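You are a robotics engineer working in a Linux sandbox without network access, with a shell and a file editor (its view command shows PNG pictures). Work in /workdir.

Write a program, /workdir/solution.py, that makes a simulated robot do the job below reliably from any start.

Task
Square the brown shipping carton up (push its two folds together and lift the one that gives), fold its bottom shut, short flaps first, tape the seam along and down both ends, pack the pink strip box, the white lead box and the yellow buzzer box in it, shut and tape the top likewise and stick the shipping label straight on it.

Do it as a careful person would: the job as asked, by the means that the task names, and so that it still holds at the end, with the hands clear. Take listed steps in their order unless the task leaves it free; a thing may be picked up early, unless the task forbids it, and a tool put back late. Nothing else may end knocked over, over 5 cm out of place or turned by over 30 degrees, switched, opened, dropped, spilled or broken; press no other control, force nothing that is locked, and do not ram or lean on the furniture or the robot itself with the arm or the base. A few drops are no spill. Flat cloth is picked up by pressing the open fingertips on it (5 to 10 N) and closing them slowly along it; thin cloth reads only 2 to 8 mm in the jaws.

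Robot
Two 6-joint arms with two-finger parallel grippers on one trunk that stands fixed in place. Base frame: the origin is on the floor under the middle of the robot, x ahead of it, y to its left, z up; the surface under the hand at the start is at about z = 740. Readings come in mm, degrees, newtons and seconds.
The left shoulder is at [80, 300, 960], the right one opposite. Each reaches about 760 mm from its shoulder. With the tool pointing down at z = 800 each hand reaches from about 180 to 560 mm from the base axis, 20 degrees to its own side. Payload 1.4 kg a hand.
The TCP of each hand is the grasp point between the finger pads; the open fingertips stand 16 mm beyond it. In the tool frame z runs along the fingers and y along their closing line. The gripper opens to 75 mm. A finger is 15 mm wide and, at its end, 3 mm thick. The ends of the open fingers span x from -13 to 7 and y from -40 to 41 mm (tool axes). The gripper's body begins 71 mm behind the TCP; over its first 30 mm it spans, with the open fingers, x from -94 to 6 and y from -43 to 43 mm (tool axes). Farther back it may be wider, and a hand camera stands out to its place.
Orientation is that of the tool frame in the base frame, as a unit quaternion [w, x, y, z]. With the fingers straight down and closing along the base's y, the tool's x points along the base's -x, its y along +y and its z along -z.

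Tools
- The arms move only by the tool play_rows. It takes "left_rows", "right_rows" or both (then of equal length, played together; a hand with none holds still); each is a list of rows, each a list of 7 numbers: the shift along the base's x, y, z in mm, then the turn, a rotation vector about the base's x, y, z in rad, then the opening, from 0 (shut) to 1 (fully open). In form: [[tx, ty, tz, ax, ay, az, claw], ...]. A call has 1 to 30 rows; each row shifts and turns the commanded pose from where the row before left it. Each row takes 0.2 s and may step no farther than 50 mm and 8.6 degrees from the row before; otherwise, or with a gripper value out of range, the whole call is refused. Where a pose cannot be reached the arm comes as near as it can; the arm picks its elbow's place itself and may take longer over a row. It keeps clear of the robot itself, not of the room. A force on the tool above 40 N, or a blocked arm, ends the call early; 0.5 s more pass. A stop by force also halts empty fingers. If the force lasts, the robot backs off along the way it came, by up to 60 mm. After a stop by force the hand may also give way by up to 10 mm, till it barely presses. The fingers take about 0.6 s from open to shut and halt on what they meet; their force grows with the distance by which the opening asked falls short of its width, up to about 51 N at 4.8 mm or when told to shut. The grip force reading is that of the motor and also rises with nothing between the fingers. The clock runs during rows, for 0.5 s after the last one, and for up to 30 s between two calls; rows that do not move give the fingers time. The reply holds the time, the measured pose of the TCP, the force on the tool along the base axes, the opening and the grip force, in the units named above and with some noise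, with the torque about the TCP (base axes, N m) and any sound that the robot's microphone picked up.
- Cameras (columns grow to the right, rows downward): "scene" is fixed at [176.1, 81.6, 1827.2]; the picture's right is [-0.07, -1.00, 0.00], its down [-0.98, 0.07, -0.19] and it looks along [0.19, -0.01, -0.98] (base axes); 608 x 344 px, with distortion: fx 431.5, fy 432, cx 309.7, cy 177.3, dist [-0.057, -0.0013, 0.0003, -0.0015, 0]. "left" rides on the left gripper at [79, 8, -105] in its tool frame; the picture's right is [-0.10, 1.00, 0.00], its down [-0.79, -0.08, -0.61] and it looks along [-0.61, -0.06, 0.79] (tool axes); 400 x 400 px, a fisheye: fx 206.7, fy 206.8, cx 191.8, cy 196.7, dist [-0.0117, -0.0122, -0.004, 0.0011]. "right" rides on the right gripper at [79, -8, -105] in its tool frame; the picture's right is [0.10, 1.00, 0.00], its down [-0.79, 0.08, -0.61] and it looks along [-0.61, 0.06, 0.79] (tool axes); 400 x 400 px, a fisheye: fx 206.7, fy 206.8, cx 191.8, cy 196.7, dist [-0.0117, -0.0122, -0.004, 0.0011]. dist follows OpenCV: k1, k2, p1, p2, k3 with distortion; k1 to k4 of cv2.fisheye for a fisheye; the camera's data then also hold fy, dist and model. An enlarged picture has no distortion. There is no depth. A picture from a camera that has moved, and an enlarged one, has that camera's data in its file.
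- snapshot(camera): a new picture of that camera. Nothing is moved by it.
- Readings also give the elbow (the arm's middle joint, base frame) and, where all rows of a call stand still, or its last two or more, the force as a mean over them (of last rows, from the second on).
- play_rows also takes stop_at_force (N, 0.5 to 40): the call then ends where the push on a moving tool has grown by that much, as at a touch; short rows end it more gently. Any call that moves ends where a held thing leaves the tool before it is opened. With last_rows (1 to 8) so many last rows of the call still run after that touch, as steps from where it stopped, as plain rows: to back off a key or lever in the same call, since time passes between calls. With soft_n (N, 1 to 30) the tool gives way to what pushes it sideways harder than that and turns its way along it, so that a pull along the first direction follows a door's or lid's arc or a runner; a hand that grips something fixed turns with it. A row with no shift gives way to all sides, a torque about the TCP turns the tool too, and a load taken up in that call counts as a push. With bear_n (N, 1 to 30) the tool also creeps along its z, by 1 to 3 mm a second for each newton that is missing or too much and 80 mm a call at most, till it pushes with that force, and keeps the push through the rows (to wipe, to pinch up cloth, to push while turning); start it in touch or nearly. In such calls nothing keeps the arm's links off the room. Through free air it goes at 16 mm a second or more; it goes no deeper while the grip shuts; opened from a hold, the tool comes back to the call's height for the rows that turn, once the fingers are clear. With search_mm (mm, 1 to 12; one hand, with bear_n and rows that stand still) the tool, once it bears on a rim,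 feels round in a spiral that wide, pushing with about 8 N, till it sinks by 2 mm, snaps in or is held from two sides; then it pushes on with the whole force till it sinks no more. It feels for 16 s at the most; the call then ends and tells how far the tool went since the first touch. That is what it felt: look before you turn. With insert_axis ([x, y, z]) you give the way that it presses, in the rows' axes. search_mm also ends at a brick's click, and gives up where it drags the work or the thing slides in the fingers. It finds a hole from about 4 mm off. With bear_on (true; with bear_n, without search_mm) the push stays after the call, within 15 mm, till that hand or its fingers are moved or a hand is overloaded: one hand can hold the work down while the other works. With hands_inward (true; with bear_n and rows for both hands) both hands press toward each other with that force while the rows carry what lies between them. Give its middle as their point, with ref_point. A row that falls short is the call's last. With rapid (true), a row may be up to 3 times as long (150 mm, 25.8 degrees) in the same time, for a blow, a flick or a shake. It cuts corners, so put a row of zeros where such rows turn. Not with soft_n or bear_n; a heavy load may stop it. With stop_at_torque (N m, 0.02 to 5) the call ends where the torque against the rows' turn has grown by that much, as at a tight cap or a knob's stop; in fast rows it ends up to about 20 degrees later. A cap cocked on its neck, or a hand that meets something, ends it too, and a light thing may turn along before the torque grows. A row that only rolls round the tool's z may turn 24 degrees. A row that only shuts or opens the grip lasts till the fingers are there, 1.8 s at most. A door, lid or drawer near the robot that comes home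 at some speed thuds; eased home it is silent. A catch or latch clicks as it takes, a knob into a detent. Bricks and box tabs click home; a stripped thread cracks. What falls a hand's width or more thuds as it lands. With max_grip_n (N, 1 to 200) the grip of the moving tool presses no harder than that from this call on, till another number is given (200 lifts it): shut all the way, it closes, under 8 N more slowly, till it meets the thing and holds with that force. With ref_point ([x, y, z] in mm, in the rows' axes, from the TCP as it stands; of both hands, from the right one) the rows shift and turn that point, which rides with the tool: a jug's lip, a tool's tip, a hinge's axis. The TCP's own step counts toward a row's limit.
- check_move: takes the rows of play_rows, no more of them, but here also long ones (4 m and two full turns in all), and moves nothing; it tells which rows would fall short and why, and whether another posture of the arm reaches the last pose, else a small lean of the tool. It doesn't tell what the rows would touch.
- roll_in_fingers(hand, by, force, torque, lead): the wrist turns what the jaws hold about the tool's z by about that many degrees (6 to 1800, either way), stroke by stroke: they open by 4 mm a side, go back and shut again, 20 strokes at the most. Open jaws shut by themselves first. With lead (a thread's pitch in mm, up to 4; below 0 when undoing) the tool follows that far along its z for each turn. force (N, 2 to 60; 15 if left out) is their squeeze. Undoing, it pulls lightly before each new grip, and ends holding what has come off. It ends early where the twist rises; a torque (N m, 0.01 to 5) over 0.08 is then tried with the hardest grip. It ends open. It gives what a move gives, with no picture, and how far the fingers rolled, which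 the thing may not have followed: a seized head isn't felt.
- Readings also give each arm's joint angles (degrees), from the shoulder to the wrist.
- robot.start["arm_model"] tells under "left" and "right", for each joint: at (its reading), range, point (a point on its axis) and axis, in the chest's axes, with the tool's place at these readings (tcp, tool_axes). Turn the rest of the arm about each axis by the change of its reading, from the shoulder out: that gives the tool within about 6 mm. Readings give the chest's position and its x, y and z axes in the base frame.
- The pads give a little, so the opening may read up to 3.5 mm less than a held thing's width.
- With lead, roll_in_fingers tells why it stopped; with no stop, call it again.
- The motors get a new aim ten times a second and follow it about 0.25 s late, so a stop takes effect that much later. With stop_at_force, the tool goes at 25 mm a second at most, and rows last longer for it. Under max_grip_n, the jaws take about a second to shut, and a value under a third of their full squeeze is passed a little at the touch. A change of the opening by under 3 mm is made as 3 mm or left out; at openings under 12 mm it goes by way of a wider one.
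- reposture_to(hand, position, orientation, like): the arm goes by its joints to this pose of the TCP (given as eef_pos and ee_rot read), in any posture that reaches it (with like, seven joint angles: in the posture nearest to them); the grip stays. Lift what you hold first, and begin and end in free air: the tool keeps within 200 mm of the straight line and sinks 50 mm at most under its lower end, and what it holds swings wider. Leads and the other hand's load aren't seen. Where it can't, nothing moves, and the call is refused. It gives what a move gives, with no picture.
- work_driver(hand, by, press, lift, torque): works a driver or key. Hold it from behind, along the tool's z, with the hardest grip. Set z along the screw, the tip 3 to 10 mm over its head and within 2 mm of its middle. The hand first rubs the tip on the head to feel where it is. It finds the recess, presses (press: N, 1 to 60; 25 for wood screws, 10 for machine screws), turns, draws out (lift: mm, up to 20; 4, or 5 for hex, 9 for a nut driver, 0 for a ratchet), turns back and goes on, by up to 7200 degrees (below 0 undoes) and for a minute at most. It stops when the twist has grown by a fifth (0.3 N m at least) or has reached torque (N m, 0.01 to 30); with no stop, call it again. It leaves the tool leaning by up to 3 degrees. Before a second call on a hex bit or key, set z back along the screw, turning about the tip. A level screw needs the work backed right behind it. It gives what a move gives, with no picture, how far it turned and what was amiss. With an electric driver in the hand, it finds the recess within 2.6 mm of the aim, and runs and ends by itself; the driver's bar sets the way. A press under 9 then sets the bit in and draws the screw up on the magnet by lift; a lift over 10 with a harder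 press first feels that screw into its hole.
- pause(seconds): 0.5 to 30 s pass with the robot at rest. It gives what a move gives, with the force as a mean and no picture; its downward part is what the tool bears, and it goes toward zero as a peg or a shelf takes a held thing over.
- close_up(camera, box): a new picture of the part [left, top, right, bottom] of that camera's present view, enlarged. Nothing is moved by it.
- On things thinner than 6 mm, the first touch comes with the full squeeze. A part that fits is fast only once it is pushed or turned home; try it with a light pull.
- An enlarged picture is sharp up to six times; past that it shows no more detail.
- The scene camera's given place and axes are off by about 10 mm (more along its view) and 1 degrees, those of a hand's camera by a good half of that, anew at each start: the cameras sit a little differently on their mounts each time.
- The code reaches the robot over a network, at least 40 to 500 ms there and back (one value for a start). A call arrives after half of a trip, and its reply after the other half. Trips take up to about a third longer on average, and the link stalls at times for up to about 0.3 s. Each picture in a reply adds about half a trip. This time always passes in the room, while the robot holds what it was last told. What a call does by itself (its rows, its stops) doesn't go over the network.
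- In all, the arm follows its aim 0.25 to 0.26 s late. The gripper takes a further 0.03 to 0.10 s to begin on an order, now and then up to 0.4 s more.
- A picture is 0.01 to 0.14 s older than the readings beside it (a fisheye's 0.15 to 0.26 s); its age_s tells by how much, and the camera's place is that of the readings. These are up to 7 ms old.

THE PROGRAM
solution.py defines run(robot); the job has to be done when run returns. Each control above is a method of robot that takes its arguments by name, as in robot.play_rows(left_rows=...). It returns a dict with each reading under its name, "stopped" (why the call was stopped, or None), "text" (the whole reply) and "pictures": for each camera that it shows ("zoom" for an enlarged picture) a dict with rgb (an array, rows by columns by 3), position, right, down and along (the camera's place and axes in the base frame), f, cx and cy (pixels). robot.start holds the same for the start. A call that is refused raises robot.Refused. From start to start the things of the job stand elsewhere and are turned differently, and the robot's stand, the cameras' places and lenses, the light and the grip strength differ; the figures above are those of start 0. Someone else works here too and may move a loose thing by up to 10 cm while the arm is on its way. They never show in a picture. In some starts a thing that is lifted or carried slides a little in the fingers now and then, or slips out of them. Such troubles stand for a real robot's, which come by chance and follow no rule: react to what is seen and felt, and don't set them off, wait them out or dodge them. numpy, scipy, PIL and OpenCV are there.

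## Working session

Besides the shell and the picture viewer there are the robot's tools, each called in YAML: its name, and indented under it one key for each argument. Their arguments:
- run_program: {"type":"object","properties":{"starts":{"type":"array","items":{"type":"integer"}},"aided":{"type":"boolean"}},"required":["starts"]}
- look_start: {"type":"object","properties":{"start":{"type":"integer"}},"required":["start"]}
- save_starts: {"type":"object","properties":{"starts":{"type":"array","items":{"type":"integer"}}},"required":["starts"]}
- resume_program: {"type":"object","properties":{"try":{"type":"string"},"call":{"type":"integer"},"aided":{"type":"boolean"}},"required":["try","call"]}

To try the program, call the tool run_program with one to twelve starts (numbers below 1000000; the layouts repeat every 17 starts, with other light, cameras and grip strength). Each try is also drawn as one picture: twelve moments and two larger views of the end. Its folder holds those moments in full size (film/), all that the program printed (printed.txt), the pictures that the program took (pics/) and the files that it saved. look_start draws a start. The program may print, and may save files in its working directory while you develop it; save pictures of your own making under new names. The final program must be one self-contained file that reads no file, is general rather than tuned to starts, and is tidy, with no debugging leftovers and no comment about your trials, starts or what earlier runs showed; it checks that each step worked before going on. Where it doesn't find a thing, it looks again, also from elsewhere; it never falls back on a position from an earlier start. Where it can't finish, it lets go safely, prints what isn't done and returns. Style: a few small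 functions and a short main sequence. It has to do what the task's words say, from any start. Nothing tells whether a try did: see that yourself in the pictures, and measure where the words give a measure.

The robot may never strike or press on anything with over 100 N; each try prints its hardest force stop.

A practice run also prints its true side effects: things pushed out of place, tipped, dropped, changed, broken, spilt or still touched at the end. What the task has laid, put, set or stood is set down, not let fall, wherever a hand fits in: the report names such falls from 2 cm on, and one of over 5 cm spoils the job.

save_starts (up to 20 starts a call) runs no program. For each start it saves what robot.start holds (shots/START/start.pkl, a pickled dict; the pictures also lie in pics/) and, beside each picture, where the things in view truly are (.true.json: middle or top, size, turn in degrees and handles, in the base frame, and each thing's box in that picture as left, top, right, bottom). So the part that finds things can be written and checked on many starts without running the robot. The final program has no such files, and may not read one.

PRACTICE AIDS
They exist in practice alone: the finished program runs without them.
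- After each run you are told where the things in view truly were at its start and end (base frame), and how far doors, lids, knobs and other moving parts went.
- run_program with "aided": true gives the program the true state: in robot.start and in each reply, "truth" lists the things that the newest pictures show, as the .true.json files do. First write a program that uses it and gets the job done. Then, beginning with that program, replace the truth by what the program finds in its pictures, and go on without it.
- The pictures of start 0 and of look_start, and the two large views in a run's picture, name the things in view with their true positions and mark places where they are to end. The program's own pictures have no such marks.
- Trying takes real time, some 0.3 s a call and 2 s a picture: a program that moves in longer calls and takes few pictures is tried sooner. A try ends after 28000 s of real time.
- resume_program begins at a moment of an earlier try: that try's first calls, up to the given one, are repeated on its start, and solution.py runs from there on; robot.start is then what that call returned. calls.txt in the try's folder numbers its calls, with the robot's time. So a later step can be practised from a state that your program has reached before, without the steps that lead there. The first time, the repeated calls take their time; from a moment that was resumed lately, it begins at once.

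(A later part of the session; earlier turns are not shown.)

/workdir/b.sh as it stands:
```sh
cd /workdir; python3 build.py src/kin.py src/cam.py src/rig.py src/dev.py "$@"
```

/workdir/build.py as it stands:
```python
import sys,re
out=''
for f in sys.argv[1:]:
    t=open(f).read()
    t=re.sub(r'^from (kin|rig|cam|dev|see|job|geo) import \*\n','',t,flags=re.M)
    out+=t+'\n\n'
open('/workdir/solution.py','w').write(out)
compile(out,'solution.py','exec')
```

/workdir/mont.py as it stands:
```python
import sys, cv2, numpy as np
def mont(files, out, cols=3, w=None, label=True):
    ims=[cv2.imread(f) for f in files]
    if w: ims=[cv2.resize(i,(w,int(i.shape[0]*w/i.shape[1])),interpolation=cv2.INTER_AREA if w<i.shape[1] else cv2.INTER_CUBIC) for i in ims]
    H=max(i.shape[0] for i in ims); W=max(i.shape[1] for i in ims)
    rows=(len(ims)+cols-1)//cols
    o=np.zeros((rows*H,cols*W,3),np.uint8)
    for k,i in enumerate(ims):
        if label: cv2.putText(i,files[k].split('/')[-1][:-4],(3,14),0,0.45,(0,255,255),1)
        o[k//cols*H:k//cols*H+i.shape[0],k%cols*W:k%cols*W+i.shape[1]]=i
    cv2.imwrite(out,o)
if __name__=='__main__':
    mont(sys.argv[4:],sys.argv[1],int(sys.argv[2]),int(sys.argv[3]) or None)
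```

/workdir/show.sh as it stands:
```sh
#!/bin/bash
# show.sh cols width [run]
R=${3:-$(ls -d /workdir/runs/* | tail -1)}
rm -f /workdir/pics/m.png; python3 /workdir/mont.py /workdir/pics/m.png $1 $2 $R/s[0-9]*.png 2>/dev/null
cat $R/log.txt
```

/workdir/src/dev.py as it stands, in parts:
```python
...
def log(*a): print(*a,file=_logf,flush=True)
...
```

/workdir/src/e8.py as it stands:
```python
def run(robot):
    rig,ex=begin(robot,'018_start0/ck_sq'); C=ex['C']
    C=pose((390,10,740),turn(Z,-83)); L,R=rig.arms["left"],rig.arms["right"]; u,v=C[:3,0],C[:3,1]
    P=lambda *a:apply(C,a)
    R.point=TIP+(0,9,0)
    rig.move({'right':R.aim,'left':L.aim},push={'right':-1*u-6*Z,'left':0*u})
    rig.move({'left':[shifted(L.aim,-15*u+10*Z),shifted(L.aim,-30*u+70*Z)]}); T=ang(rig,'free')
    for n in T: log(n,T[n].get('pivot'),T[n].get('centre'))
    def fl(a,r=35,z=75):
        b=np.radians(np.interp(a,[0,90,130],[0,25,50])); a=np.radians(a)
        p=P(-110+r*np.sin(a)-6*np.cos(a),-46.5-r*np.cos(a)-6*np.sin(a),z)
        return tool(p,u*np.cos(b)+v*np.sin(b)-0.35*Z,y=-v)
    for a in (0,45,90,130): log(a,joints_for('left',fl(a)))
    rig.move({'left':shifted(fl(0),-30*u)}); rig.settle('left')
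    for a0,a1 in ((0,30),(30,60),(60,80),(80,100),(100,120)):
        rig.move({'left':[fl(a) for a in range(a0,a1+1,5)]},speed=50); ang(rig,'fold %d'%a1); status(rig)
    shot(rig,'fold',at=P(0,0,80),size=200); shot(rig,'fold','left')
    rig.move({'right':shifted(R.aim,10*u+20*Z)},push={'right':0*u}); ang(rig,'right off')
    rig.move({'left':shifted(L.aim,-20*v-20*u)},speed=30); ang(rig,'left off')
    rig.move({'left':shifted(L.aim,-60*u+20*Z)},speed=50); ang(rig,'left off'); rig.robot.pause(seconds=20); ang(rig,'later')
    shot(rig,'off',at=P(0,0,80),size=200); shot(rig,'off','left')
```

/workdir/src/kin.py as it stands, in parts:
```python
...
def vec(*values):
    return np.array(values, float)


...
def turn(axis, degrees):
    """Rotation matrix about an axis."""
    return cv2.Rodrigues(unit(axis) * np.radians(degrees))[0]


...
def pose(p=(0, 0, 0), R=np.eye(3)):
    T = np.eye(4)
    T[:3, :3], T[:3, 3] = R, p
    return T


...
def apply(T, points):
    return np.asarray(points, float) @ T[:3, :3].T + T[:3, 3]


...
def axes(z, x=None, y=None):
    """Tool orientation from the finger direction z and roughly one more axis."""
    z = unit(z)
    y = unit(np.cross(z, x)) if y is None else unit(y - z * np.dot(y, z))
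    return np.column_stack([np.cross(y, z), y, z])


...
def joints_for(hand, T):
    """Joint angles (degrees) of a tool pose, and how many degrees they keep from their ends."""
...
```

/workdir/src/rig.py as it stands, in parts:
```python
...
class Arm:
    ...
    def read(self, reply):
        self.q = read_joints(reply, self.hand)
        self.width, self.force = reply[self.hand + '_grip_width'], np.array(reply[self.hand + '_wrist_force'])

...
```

resume_program:
  try: "018_start0"
  call: 20
  aided: true

```text
start 0: the program ran to its end; ended at 73 s after 31 calls; force stops 0; side effects: none; picture: runs/028_start0/film.png
truly, at the start (base frame, mm): pink strip box middle [420.0, 270.0, 758.0], turned 171.0 degrees; brown shipping carton inside top [348.0, 84.0, 818.0], turned -87.0 degrees; white lead box middle [317.0, 406.0, 759.0], turned -175.0 degrees; yellow buzzer box middle [477.0, 471.0, 757.0], turned 65.0 degrees; shipping label middle [613.0, -229.0, 815.0], turned -101.0 degrees; brown shipping carton back bottom flap middle [311.0, -68.0, 751.0], turned to 0.0 degrees (shut 90.0, open 0.0); brown shipping carton front bottom flap middle [303.0, 81.0, 742.0], turned to 0.0 degrees (shut 90.0, open 0.0); brown shipping carton left bottom flap middle [306.0, 117.0, 748.0], turned to 0.0 degrees (shut 90.0, open 0.0); brown shipping carton back wall middle [400.0, -64.0, 751.0], turned to 178.0 degrees (shut 90.0, open 0.0); brown shipping carton left wall middle [390.0, 121.0, 748.0], turned to 2.0 degrees (shut 90.0, open 0.0); brown shipping carton back top flap middle [489.0, -59.0, 751.0], turned to 0.0 degrees (shut 90.0, open 0.0); brown shipping carton front top flap middle [481.0, 91.0, 742.0], turned to 0.0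 degrees (shut 90.0, open 0.0); brown shipping carton left top flap middle [475.0, 126.0, 748.0], turned to 0.0 degrees (shut 90.0, open 0.0)
truly, at the end (base frame, mm): brown shipping carton middle [384.0, 41.0, 742.0], turned -78.0 degrees; pink strip box middle [420.0, 270.0, 758.0], turned 171.0 degrees; brown shipping carton inside top [341.0, 32.0, 818.0], turned -78.0 degrees; white lead box middle [317.0, 406.0, 759.0], turned -175.0 degrees; yellow buzzer box middle [477.0, 471.0, 757.0], turned 65.0 degrees; shipping label middle [613.0, -229.0, 815.0], turned -101.0 degrees; brown shipping carton back wall middle [408.0, -76.0, 837.0], turned to 142.5 degrees (shut 90.0, open 0.0); brown shipping carton left bottom flap middle [291.0, 74.0, 790.0], turned to 1.4 degrees (shut 90.0, open 0.0); brown shipping carton right wall middle [419.0, -127.0, 788.0], turned to 37.5 degrees (shut 90.0, open 0.0); brown shipping carton back top flap middle [495.0, -58.0, 837.0], turned to 0.0 degrees (shut 90.0, open 0.0); brown shipping carton back bottom flap middle [321.0, -94.0, 837.0], turned to 0.0 degrees (shut 90.0, open 0.0); brown shipping carton left wall middle [374.0, 91.0, 791.0], turned to 37.5 degrees (shut 90.0, open 0.0); brown shipping carton right top flap middle [502.0, -109.0, 788.0], turned to -0.0 degrees (shut 90.0, open 0.0); brown shipping carton right bottom flap middle [335.0, -143.0, 788.0], turned to -0.0 degrees (shut 90.0, open 0.0); brown shipping carton front bottom flap middle [297.0, 23.0, 742.0], turned to 0.1 degrees (shut 90.0, open 0.0); brown shipping carton left top flap middle [457.0, 108.0, 791.0], turned to 0.0 degrees (shut 90.0, open 0.0)
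truly, parts that move: brown shipping carton back bottom flap turns from 90 (shut) to 0 (open) degrees: 0 at the start, 0 to 0 on the way, 0 at the end; brown shipping carton front bottom flap turns from 90 (shut) to 0 (open) degrees: 0 at the start, 0 to 0.1 on the way, 0.1 at the end; brown shipping carton left bottom flap turns from 90 (shut) to 0 (open) degrees: 0 at the start, 0 to 3.1 on the way, 1.4 at the end; brown shipping carton back wall turns from 90 (shut) to 0 (open) degrees: 178 at the start, 93.4 to 178 on the way, 142.5 at the end; brown shipping carton left wall turns from 90 (shut) to 0 (open) degrees: 2 at the start, 2 to 86.6 on the way, 37.5 at the end; brown shipping carton back top flap turns from 90 (shut) to 0 (open) degrees: 0 at the start, 0 to 0 on the way, 0 at the end; brown shipping carton front top flap turns from 90 (shut) to 0 (open) degrees: 0 at the start, 0 to 0 on the way, 0 at the end; brown shipping carton left top flap turns from 90 (shut) to 0 (open) degrees: 0 at the start, 0 to 0 on the way, 0 at the end
```

```bash
cd /workdir && ./show.sh 4 350 | grep -v '^c \|None'
```

```text
   free lW=86 rW=86 [390.0, 10.0, 742.0] -83.0 0
0 (array([  -0.2,   41.3,  154. ,  -34.9,  -69.5, -110.8]), np.float64(7.19614352445322))
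45 (array([ -10.5,   56.9,  163.6,  -95.6,  -54.8, -146.1]), np.float64(-28.078109487521317))
90 (array([ -19.2,   63.2,  163.5, -112.5,  -36.2, -156.4]), np.float64(-38.39263209645793))
130 (array([ -35. ,   67.3,  164.7, -122.7,    1.9, -159.2]), np.float64(-41.15976967921202))
UNREACHABLE left [295.  110.8 823.1] (array([  -6.9,   51.9,  162.5,  -81.7,  -60.9, -138.3]), np.float64(-20.30558296936252))
   fold 30 lB=3 lW=86 rW=86 [390.0, 10.0, 742.0] -83.0 0
 t43 l at [278.5 114.  820. ] err [0. 0. 0.] 0.0deg F [2.2 4.5 4.8] w 0.0
 t43 r at [ 404.4 -126.1  900.7] err [-3.   5.5  0.9] 1.3deg F [ 3.4 -1.7  5.5] w 12.4
UNREACHABLE left [305.3  96.4 823.1] (array([ -13.9,   60.2,  163.9, -104.2,  -48.4, -151.1]), np.float64(-33.14091541568038))
   fold 60 lB=3 lW=86 rW=86 [390.0, 10.0, 742.0] -83.0 0
 t44 l at [280.2 114.  821.2] err [0. 0. 0.] 0.0deg F [1.8 4.  4.5] w 0.0
 t44 r at [ 404.4 -126.1  900.7] err [-3.   5.5  0.9] 1.3deg F [ 2.2 -2.2  6.6] w 12.4
UNREACHABLE left [315.4  91.  823.1] (array([ -17.7,   62.5,  163.7, -110.6,  -40.1, -155.2]), np.float64(-37.168953486796994))
   fold 80 lB=3 lW=86 rW=86 [390.0, 10.0, 742.0] -83.0 0
 t45 l at [280.2 114.  821.2] err [0. 0. 0.] 0.0deg F [2.4 4.6 4.5] w 0.0
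 t45 r at [ 404.4 -126.1  900.7] err [-3.   5.5  0.9] 1.3deg F [ 1.3 -0.8  6. ] w 12.4
UNREACHABLE left [325.7  89.  823.1] (array([ -23.1,   65.7,  164.1, -118. ,  -26.9, -158.5]), np.float64(-40.450753154935995))
   fold 100 lB=3 lW=86 rW=86 [390.0, 10.0, 742.0] -83.0 0
 t46 l at [280.2 114.  821.2] err [0. 0. 0.] 0.0deg F [2.5 4.6 3.7] w 0.0
 t46 r at [ 404.4 -126.1  900.7] err [-3.   5.5  0.9] 1.3deg F [ 1.7 -1.4  5.4] w 12.4
UNREACHABLE left [335.2  90.2 823. ] (array([ -31.1,   67.7,  164.6, -122.9,   -7.6, -159.8]), np.float64(-41.75870401733749))
   fold 120 lB=3 lW=86 rW=86 [390.0, 10.0, 742.0] -83.0 0
 t47 l at [280.2 114.  821.2] err [0. 0. 0.] 0.0deg F [2.7 3.6 3.2] w 0.0
 t47 r at [ 404.4 -126.1  900.7] err [-3.   5.5  0.9] 1.3deg F [ 2.4 -1.8  6. ] w 12.4
   right off lB=1 lW=38 rW=38 [384.0, 41.0, 742.0] -78.0 0
   left off lB=1 lW=38 rW=38 [384.0, 41.0, 742.0] -78.0 0
   left off lB=1 lW=38 rW=38 [384.0, 41.0, 742.0] -78.0 0
   later lB=1 lW=38 rW=38 [384.0, 41.0, 742.0] -78.0 0
```

View /workdir/pics/m.png

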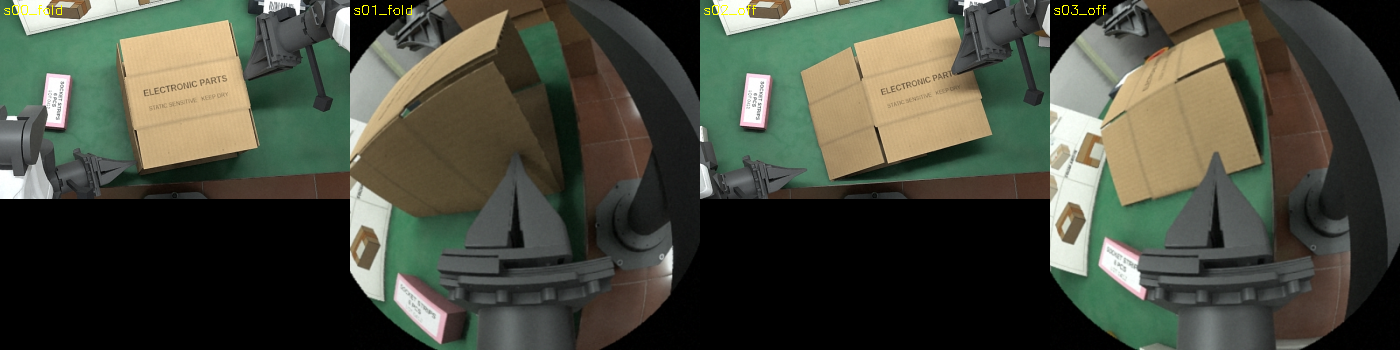

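```bash
cd /workdir && cat > /tmp/t.py <<'EOF'
import sys; sys.path.insert(0,'/workdir'); from lib import *
TIP=vec(-3,0,16)
def tool(p,z,x=None,y=None,point=TIP):
    R=axes(z,x=x,y=y); return pose(np.asarray(p,float)-R@point,R)
C=pose((390,10,740),turn(Z,-83)); u,v=C[:3,0],C[:3,1]; P=lambda *a:apply(C,a)
def fl(a,r=35,z=75):
    b=np.radians(np.interp(a,[0,90,130],[0,20,45])); a=np.radians(a)
    p=P(-110+r*np.sin(a)-6*np.cos(a),46.5+r*np.cos(a)+6*np.sin(a),z)
    return tool(p,u*np.cos(b)-v*np.sin(b)-0.35*Z,y=-v)
for a in (0,45,90,110,130): print(a,joints_for('left',fl(a)))
EOF
python3 /tmp/t.py
python3 - <<'EOF'
s=open('/workdir/src/e8.py').read()
s=s.replace("[0,25,50]","[0,20,45]").replace("-46.5-r*np.cos(a)-6*np.sin(a),z)","46.5+r*np.cos(a)+6*np.sin(a),z)").replace("+v*np.sin(b)-0.35","-v*np.sin(b)-0.35").replace("-20*v-20*u","25*v-10*u").replace("-60*u+20*Z","-60*u+20*Z+10*v")
s=s.replace("    for n in T: log(n,T[n].get('pivot'),T[n].get('centre'))\n","")
open('/workdir/src/e8.py','w').write(s)
EOF
./b.sh src/e8.py
```

```text
0 (array([   2.95,   51.72,  110.29,    6.58,  -70.31, -102.09]), np.float64(15.90894177783511))
45 (array([ -0.93,  57.83,  94.93,  33.13, -70.6 , -87.09]), np.float64(17.39657876567425))
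90 (array([ -3.81,  63.9 ,  82.87,  57.76, -68.71, -70.76]), np.float64(19.29168158646378))
110 (array([ -5.24,  75.2 ,  61.59,  87.9 , -62.31, -53.71]), np.float64(0.0995616005128852))
130 (array([ -6.82,  86.62,  39.42, 109.89, -53.86, -46.91]), np.float64(-21.89169317694261))
```

```bash
cd /workdir && sed -i 's/\[0,20,45\]/[0,18,27]/; s/(100,120)/(100,115)/' src/e8.py && ./b.sh src/e8.py
```

```text
(no output)
```

resume_program:
  try: "018_start0"
  call: 20
  aided: true

```text
start 0: the program ran to its end; ended at 74 s after 31 calls; force stops 0; side effects: sample strips is still touched; picture: runs/029_start0/film.png
truly, at the start (base frame, mm): pink strip box middle [420.0, 270.0, 758.0], turned 171.0 degrees; brown shipping carton inside top [348.0, 84.0, 818.0], turned -87.0 degrees; white lead box middle [317.0, 406.0, 759.0], turned -175.0 degrees; yellow buzzer box middle [477.0, 471.0, 757.0], turned 65.0 degrees; shipping label middle [613.0, -229.0, 815.0], turned -101.0 degrees; brown shipping carton back bottom flap middle [311.0, -68.0, 751.0], turned to 0.0 degrees (shut 90.0, open 0.0); brown shipping carton front bottom flap middle [303.0, 81.0, 742.0], turned to 0.0 degrees (shut 90.0, open 0.0); brown shipping carton left bottom flap middle [306.0, 117.0, 748.0], turned to 0.0 degrees (shut 90.0, open 0.0); brown shipping carton back wall middle [400.0, -64.0, 751.0], turned to 178.0 degrees (shut 90.0, open 0.0); brown shipping carton left wall middle [390.0, 121.0, 748.0], turned to 2.0 degrees (shut 90.0, open 0.0); brown shipping carton back top flap middle [489.0, -59.0, 751.0], turned to 0.0 degrees (shut 90.0, open 0.0); brown shipping carton front top flap middle [481.0, 91.0, 742.0], turned to 0.0 degrees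 (shut 90.0, open 0.0); brown shipping carton left top flap middle [475.0, 126.0, 748.0], turned to 0.0 degrees (shut 90.0, open 0.0)
truly, at the end (base frame, mm): brown shipping carton middle [383.0, 37.0, 742.0], turned -82.0 degrees; pink strip box middle [421.0, 246.0, 758.0], turned -177.0 degrees; brown shipping carton inside top [339.0, 31.0, 818.0], turned -82.0 degrees; white lead box middle [317.0, 406.0, 759.0], turned -175.0 degrees; yellow buzzer box middle [477.0, 471.0, 757.0], turned 65.0 degrees; shipping label middle [613.0, -229.0, 815.0], turned -101.0 degrees; brown shipping carton left top flap middle [460.0, 99.0, 790.0], turned to 1.2 degrees (shut 90.0, open 0.0); brown shipping carton back wall middle [399.0, -81.0, 837.0], turned to 142.5 degrees (shut 90.0, open 0.0); brown shipping carton back top flap middle [487.0, -69.0, 837.0], turned to 0.0 degrees (shut 90.0, open 0.0); brown shipping carton left wall middle [376.0, 88.0, 791.0], turned to 37.5 degrees (shut 90.0, open 0.0); brown shipping carton right wall middle [406.0, -132.0, 788.0], turned to 37.5 degrees (shut 90.0, open 0.0); brown shipping carton back bottom flap middle [311.0, -93.0, 837.0], turned to 0.0 degrees (shut 90.0, open 0.0); brown shipping carton right top flap middle [490.0, -121.0, 788.0], turned to -0.0 degrees (shut 90.0, open 0.0); brown shipping carton right bottom flap middle [322.0, -144.0, 788.0], turned to -0.0 degrees (shut 90.0, open 0.0); brown shipping carton front top flap middle [471.0, 49.0, 742.0], turned to 0.8 degrees (shut 90.0, open 0.0); brown shipping carton left bottom flap middle [292.0, 77.0, 791.0], turned to 0.0 degrees (shut 90.0, open 0.0)
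truly, parts that move: brown shipping carton back bottom flap turns from 90 (shut) to 0 (open) degrees: 0 at the start, 0 to 0 on the way, 0 at the end; brown shipping carton front bottom flap turns from 90 (shut) to 0 (open) degrees: 0 at the start, 0 to 0.2 on the way, 0.2 at the end; brown shipping carton left bottom flap turns from 90 (shut) to 0 (open) degrees: 0 at the start, 0 to 0 on the way, 0 at the end; brown shipping carton back wall turns from 90 (shut) to 0 (open) degrees: 178 at the start, 93.4 to 178 on the way, 142.5 at the end; brown shipping carton left wall turns from 90 (shut) to 0 (open) degrees: 2 at the start, 2 to 86.6 on the way, 37.5 at the end; brown shipping carton back top flap turns from 90 (shut) to 0 (open) degrees: 0 at the start, 0 to 0 on the way, 0 at the end; brown shipping carton front top flap turns from 90 (shut) to 0 (open) degrees: 0 at the start, -0.2 to 1 on the way, 0.8 at the end; brown shipping carton left top flap turns from 90 (shut) to 0 (open) degrees: 0 at the start, 0 to 13.4 on the way, 1.2 at the end
```

```bash
cd /workdir && ./show.sh 4 350 | grep -v '^c \|None'
```

```text
   free lW=86 rW=86 [390.0, 10.0, 742.0] -83.0 0
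0 (array([   3. ,   51.7,  110.3,    6.6,  -70.3, -102.1]), np.float64(15.90894177783511))
45 (array([ -0.9,  56.8,  97.2,  29.1, -70.7, -89.7]), np.float64(17.31892785422903))
90 (array([ -3.7,  61.7,  87.3,  51. , -69.4, -75. ]), np.float64(18.57236467639197))
130 (array([ -4.4,  67.1,  78.2,  72.3, -65.4, -59.3]), np.float64(15.735710801699412))
   fold 30 lW=86 rW=86 [390.0, 10.0, 742.0] -83.0 0
 t42 l at [467.8 136.3 851.4] err [10.7  5.5 28.3] 4.6deg F [-2.7 -1.5  7.7] w 0.0
 t42 r at [ 404.7 -126.1  900.7] err [-2.6  5.5  0.8] 1.3deg F [ 3.2 -1.5  4.8] w 12.4
   fold 60 lT=6 lW=84 rW=84 [390.0, 11.0, 742.0] -83.0 0
 t43 l at [468.8 129.3 850.6] err [18.7 14.7 27.5] 5.3deg F [-1.9  3.3  7.8] w 0.0
 t43 r at [ 405.  -129.2  900.4] err [-2.4  2.4  0.6] 1.2deg F [ 2.8 -3.   7.2] w 12.4
   fold 80 lT=9 lW=83 rW=83 [389.0, 11.0, 742.0] -83.0 0
 t45 l at [466.5 124.  849.9] err [25.3 17.  26.8] 6.6deg F [-0.2  4.   7.9] w 0.0
 t45 r at [ 405.  -133.   900.4] err [-2.3 -1.4  0.6] 1.0deg F [ 3.  -4.8  7.5] w 12.4
   fold 100 lT=12 lW=80 rW=80 [385.0, 12.0, 742.0] -81.0 0
 t46 l at [460.5 121.3 849.2] err [30.  18.1 26.1] 8.0deg F [0.  5.1 6.6] w 0.0
 t46 r at [ 405.3 -136.7  899.8] err [-2.1 -5.1 -0. ] 1.4deg F [ 2.3 -6.7  8.9] w 12.4
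   fold 115 lT=13 lW=78 rW=78 [381.0, 12.0, 742.0] -79.0 0
 t47 l at [452.7 119.5 849.5] err [30.6 16.4 26.4] 8.7deg F [2.  6.8 7.4] w 0.0
 t47 r at [ 405.9 -139.7  899. ] err [-1.4 -8.1 -0.8] 1.9deg F [ 2.5 -8.1  7.8] w 12.2
   right off lT=8 lW=70 rW=70 [382.0, 10.0, 750.0] -79.0 5
   left off lT=4 lW=68 rW=68 [384.0, 14.0, 752.0] -81.0 5
UNREACHABLE left [448.3 176.9 843.1] (array([  5.7,  72.8,  62.2,  92.3, -60.8, -47.1]), np.float64(-4.269617192604599))
   left off lT=1 lW=38 rW=38 [383.0, 37.0, 742.0] -82.0 0
   later lT=1 lW=38 rW=38 [383.0, 37.0, 742.0] -82.0 0
```

View /workdir/pics/m.png

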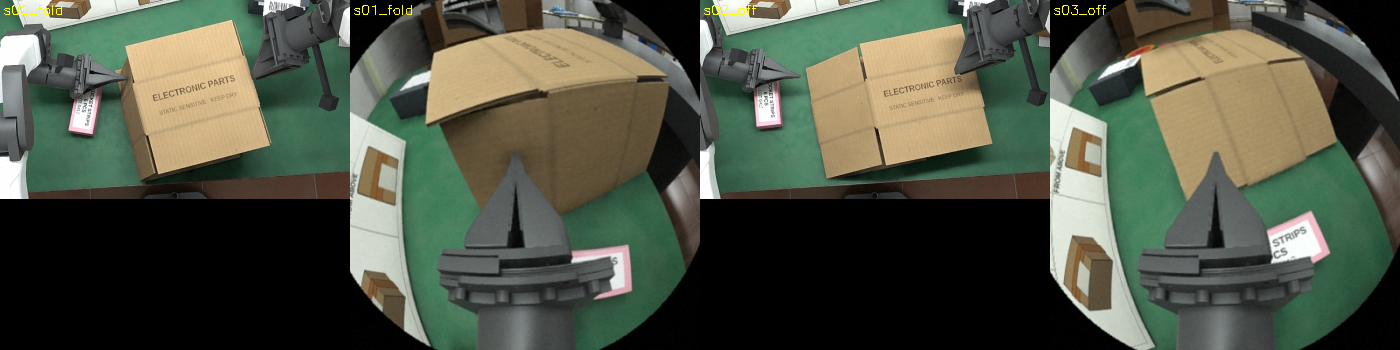

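```bash
cd /workdir && grep -l "=11[0-9]\|\[11[0-9]" runs/*/log.txt; for r in 015 016 017 020 021; do echo == $r; grep -i "wall\|lW" runs/${r}_start0/log.txt | cut -c1-150 | tail -14; done
```

```text
runs/012_start0/log.txt
runs/013_start0/log.txt
runs/017_start0/log.txt
runs/022_start0/log.txt
runs/023_start0/log.txt
== 015
     wall [2.0] None None None back [400.0, -64.0, 751.0]
     wall [2.0, 2.0] [396.0, 89.0, 745.0] -84.0 2 back [411.0, -60.0, 758.0]
     wall [2.0, 2.0] [396.0, 89.0, 749.0] -84.0 4 back [411.0, -59.0, 769.0]
     wall [2.0, 2.0] [395.0, 89.0, 754.0] -85.0 6 back [410.0, -58.0, 780.0]
     wall [2.0, 2.0] [394.0, 90.0, 758.0] -85.0 9 back [406.0, -56.0, 790.0]
     wall [2.0, 2.0] [393.0, 93.0, 770.0] -86.0 14 back [404.0, -50.0, 815.0]
     wall [2.0, 2.0] [398.0, 110.0, 780.0] -82.0 20 back [418.0, -27.0, 840.0]
     wall [2.0, 2.0] [409.0, 129.0, 786.0] -74.0 23 back [446.0, 0.0, 852.0]
     wall [2.0, 2.0] [408.0, 131.0, 786.0] -75.0 23 back [444.0, 2.0, 853.0]
   T: Kbf=0 Ktf=0 Kw=178 fbf=0 ftf=0 lbf=0 ltf=0 lw=2 rbf=-0 rw=2 {'c': ([389.0, 127.0, 783.0], -86.0, 21), 'c inside': ([342.0, 151.0, 855.0], -86.0,
   T: Kbf=0 Ktf=0 Kw=178 fbf=0 ftf=0 lbf=0 ltf=0 lw=2 rbf=-0 rw=2 {'c': ([389.0, 127.0, 783.0], -86.0, 21), 'c inside': ([342.0, 152.0, 855.0], -86.0,
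== 016
   T: Kbf=0 Ktf=0 Kw=178 fbf=0 ftf=0 lbf=0 ltf=0 lw=2 {'c inside': ([350.0, 54.0, 818.0], -85.0, None)}
     wall [2.0] None None None back [408.0, -92.0, 751.0]
     wall [6.8, 6.8] [394.0, 62.0, 742.0] -84.0 0 back [409.0, -86.0, 763.0]
     wall [7.6, 7.6] [394.0, 62.0, 744.0] -84.0 1 back [409.0, -85.0, 771.0]
     wall [7.6, 7.6] [394.0, 63.0, 749.0] -84.0 4 back [408.0, -84.0, 782.0]
     wall [7.6, 7.6] [394.0, 63.0, 754.0] -84.0 6 back [408.0, -82.0, 793.0]
     wall [38.2, 38.2] [394.0, 65.0, 746.0] -83.0 2 back [407.0, -48.0, 847.0]
     wall [71.9, 71.9] [387.0, 63.0, 743.0] -83.0 0 back [393.0, 17.0, 889.0]
     wall [90.0, 90.0] [388.0, 63.0, 746.0] -82.0 1 back [389.0, 66.0, 899.0]
     wall [89.1, 89.1] [389.0, 63.0, 745.0] -82.0 1 back [391.0, 63.0, 899.0]
   T: Kbf=0 Ktf=0 Kw=145 ftf=0 lbf=0 ltf=0 lw=35 rbf=-0 rtf=-0 rw=35 {'c': ([386.0, 64.0, 742.0], -83.0, 0), 'c inside': ([342.0, 58.0, 818.0], -83.0,
   T: Kbf=0 Ktf=0 Kw=145 ftf=0 lbf=0 ltf=0 lw=35 rbf=-0 rtf=-0 rw=35 {'c': ([386.0, 64.0, 742.0], -83.0, 0), 'c inside': ([342.0, 58.0, 818.0], -83.0,
== 017
     wall [77.7, 77.7] [391.0, 26.0, 742.0] -84.0 0 back [394.0, -6.0, 892.0]
     wall [63.0, 63.0] [391.0, 26.0, 742.0] -84.0 0 back [398.0, -41.0, 879.0]
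     wall [46.8, 46.8] [390.0, 31.0, 742.0] -85.0 0 back [400.0, -72.0, 855.0]
     wall [35.4, 35.4] [390.0, 32.0, 742.0] -85.0 0 back [402.0, -89.0, 832.0]
     wall [35.4, 35.4] [390.0, 32.0, 742.0] -85.0 0 back [402.0, -89.0, 832.0]
     wall [36.2, 36.2] [390.0, 31.0, 742.0] -85.0 0 back [402.0, -89.0, 834.0]
     wall [50.9, 50.9] [391.0, 30.0, 742.0] -85.0 0 back [399.0, -64.0, 862.0]
     wall [73.6, 73.6] [391.0, 27.0, 744.0] -83.0 1 back [394.0, -13.0, 893.0]
     wall [92.4, 92.4] [388.0, 28.0, 743.0] -84.0 0 back [387.0, 34.0, 897.0]
     wall [76.5, 76.5] [388.0, 31.0, 742.0] -83.0 0 back [392.0, -4.0, 891.0]
     wall [61.6, 61.6] [388.0, 31.0, 742.0] -83.0 0 back [396.0, -39.0, 878.0]
     wall [47.7, 47.7] [388.0, 31.0, 742.0] -83.0 0 back [400.0, -69.0, 856.0]
     wall [38.2, 38.2] [388.0, 32.0, 742.0] -83.0 0 back [401.0, -85.0, 838.0]
     wall [38.2, 38.2] [388.0, 32.0, 742.0] -83.0 0 back [401.0, -85.0, 838.0]
== 020
   released lW=88 rW=88 [390.0, 10.0, 742.0] -83.0 0
   at 90 lW=88 rW=88 [390.0, 10.0, 742.0] -83.0 0
   released lW=88 rW=88 [390.0, 10.0, 742.0] -83.0 0
   released lW=88 rW=88 [390.0, 10.0, 742.0] -83.0 0
   at 105 lW=88 rW=88 [390.0, 10.0, 742.0] -83.0 0
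   released lW=88 rW=88 [390.0, 10.0, 742.0] -83.0 0
   released lW=88 rW=88 [390.0, 10.0, 742.0] -83.0 0
   at 130 lW=88 rW=88 [390.0, 10.0, 742.0] -83.0 0
   released lW=88 rW=88 [390.0, 10.0, 742.0] -83.0 0
   released lW=88 rW=88 [390.0, 10.0, 742.0] -83.0 0
   off lW=40 rW=40 [389.0, 27.0, 742.0] -81.0 0
    lW=40 [389.0, 27.0, 742.0] -81.0 0
   off lW=40 [389.0, 27.0, 742.0] -81.0 0
    lW=40 [389.0, 27.0, 742.0] -81.0 0
== 021
```

```bash
cd /workdir && grep -i "wall\|lW" runs/017_start0/log.txt | cut -c1-100; echo; cut -c1-130 runs/020_start0/log.txt | head -50; ls runs
```

```text
   T: Kbf=0 Ktf=0 Kw=178 fbf=0 ftf=0 lbf=0 ltf=0 lw=2 {'c inside': ([351.0, 24.0, 818.0], -85.0, Non
     wall [5.2] None None None back [407.0, -114.0, 759.0]
     wall [11.1] None None None back [406.0, -112.0, 774.0]
     wall [16.7] None None None back [406.0, -108.0, 789.0]
     wall [24.4] None None None back [405.0, -101.0, 808.0]
     wall [44.8] None None None back [401.0, -72.0, 851.0]
     wall [69.9] None None None back [394.0, -18.0, 887.0]
     wall [94.1, 94.1] None None None back [388.0, 34.0, 899.0]
     wall [105.8, 105.8] None None None back [385.0, 58.0, 899.0]
     wall [116.6, 116.6] None None None back [384.0, 84.0, 891.0]
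     wall [93.4, 93.4] [391.0, 26.0, 742.0] -84.0 0 back [390.0, 35.0, 895.0]
     wall [77.7, 77.7] [391.0, 26.0, 742.0] -84.0 0 back [394.0, -6.0, 892.0]
     wall [63.0, 63.0] [391.0, 26.0, 742.0] -84.0 0 back [398.0, -41.0, 879.0]
     wall [46.8, 46.8] [390.0, 31.0, 742.0] -85.0 0 back [400.0, -72.0, 855.0]
     wall [35.4, 35.4] [390.0, 32.0, 742.0] -85.0 0 back [402.0, -89.0, 832.0]
     wall [35.4, 35.4] [390.0, 32.0, 742.0] -85.0 0 back [402.0, -89.0, 832.0]
     wall [36.2, 36.2] [390.0, 31.0, 742.0] -85.0 0 back [402.0, -89.0, 834.0]
     wall [50.9, 50.9] [391.0, 30.0, 742.0] -85.0 0 back [399.0, -64.0, 862.0]
     wall [73.6, 73.6] [391.0, 27.0, 744.0] -83.0 1 back [394.0, -13.0, 893.0]
     wall [92.4, 92.4] [388.0, 28.0, 743.0] -84.0 0 back [387.0, 34.0, 897.0]
     wall [76.5, 76.5] [388.0, 31.0, 742.0] -83.0 0 back [392.0, -4.0, 891.0]
     wall [61.6, 61.6] [388.0, 31.0, 742.0] -83.0 0 back [396.0, -39.0, 878.0]
     wall [47.7, 47.7] [388.0, 31.0, 742.0] -83.0 0 back [400.0, -69.0, 856.0]
     wall [38.2, 38.2] [388.0, 32.0, 742.0] -83.0 0 back [401.0, -85.0, 838.0]
     wall [38.2, 38.2] [388.0, 32.0, 742.0] -83.0 0 back [401.0, -85.0, 838.0]

    lW=88   
   free lW=88 rW=88   
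STOP None ["left hand out of reach, approached as far as the arm can: row 3 (row 3: the arm would meet the robot's body; short by 
   at 45 lW=88 rW=88   
 t36 l at [293.5 124.6 799.3] err [0. 0. 0.] 0.0deg F [ 4.4  3.6 -1.3] w 0.0
STOP None ["left hand out of reach, approached as far as the arm can: row 1 (row 1: the arm would meet the robot's body; short by 
   released lW=88 rW=88 [390.0, 10.0, 742.0] -83.0 0
   released lW=88 rW=88 [390.0, 10.0, 742.0] -83.0 0
STOP None ["left hand out of reach, approached as far as the arm can: row 3 (row 3: the arm would meet the robot's body; short by 
   at 90 lW=88 rW=88 [390.0, 10.0, 742.0] -83.0 0
 t38 l at [290.6 121.3 798.4] err [0. 0. 0.] 0.0deg F [ 3.2  2.3 -1. ] w 0.0
STOP None ["left hand out of reach, approached as far as the arm can: row 1 (row 1: the arm would meet the robot's body; short by 
   released lW=88 rW=88 [390.0, 10.0, 742.0] -83.0 0
   released lW=88 rW=88 [390.0, 10.0, 742.0] -83.0 0
STOP None ["left hand out of reach, approached as far as the arm can: row 3 (row 3: the arm would meet the robot's body; short by 
   at 105 lW=88 rW=88 [390.0, 10.0, 742.0] -83.0 0
 t41 l at [291.2 122.2 797.2] err [0. 0. 0.] 0.0deg F [ 1.7  1.6 -1. ] w 0.0
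STOP None ["left hand out of reach, approached as far as the arm can: row 1 (row 1: the arm would meet the robot's body; short by 
   released lW=88 rW=88 [390.0, 10.0, 742.0] -83.0 0
   released lW=88 rW=88 [390.0, 10.0, 742.0] -83.0 0
STOP None ["left hand out of reach, approached as far as the arm can: row 3 (row 3: the arm would meet the robot's body; short by 
   at 130 lW=88 rW=88 [390.0, 10.0, 742.0] -83.0 0
 t44 l at [293.  121.1 798.6] err [0. 0. 0.] 0.0deg F [ 2.1  2.1 -0.8] w 0.0
STOP None ["left hand out of reach, approached as far as the arm can: row 1 (row 1: the arm would meet the robot's body; short by 
   released lW=88 rW=88 [390.0, 10.0, 742.0] -83.0 0
   released lW=88 rW=88 [390.0, 10.0, 742.0] -83.0 0
   off lW=40 rW=40 [389.0, 27.0, 742.0] -81.0 0
    lW=40 [389.0, 27.0, 742.0] -81.0 0
   off lW=40 [389.0, 27.0, 742.0] -81.0 0
    lW=40 [389.0, 27.0, 742.0] -81.0 0
002_start1
003_start0
004_start0
005_start0
006_start0
007_start8
008_start8
009_start0
010_start0
011_start0
012_start0
013_start0
014_start0
015_start0
016_start0
017_start0
018_start0
019_start0
020_start0
021_start0
022_start0
023_start0
024_start0
025_start0
026_start0
027_start0
028_start0
029_start0
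```

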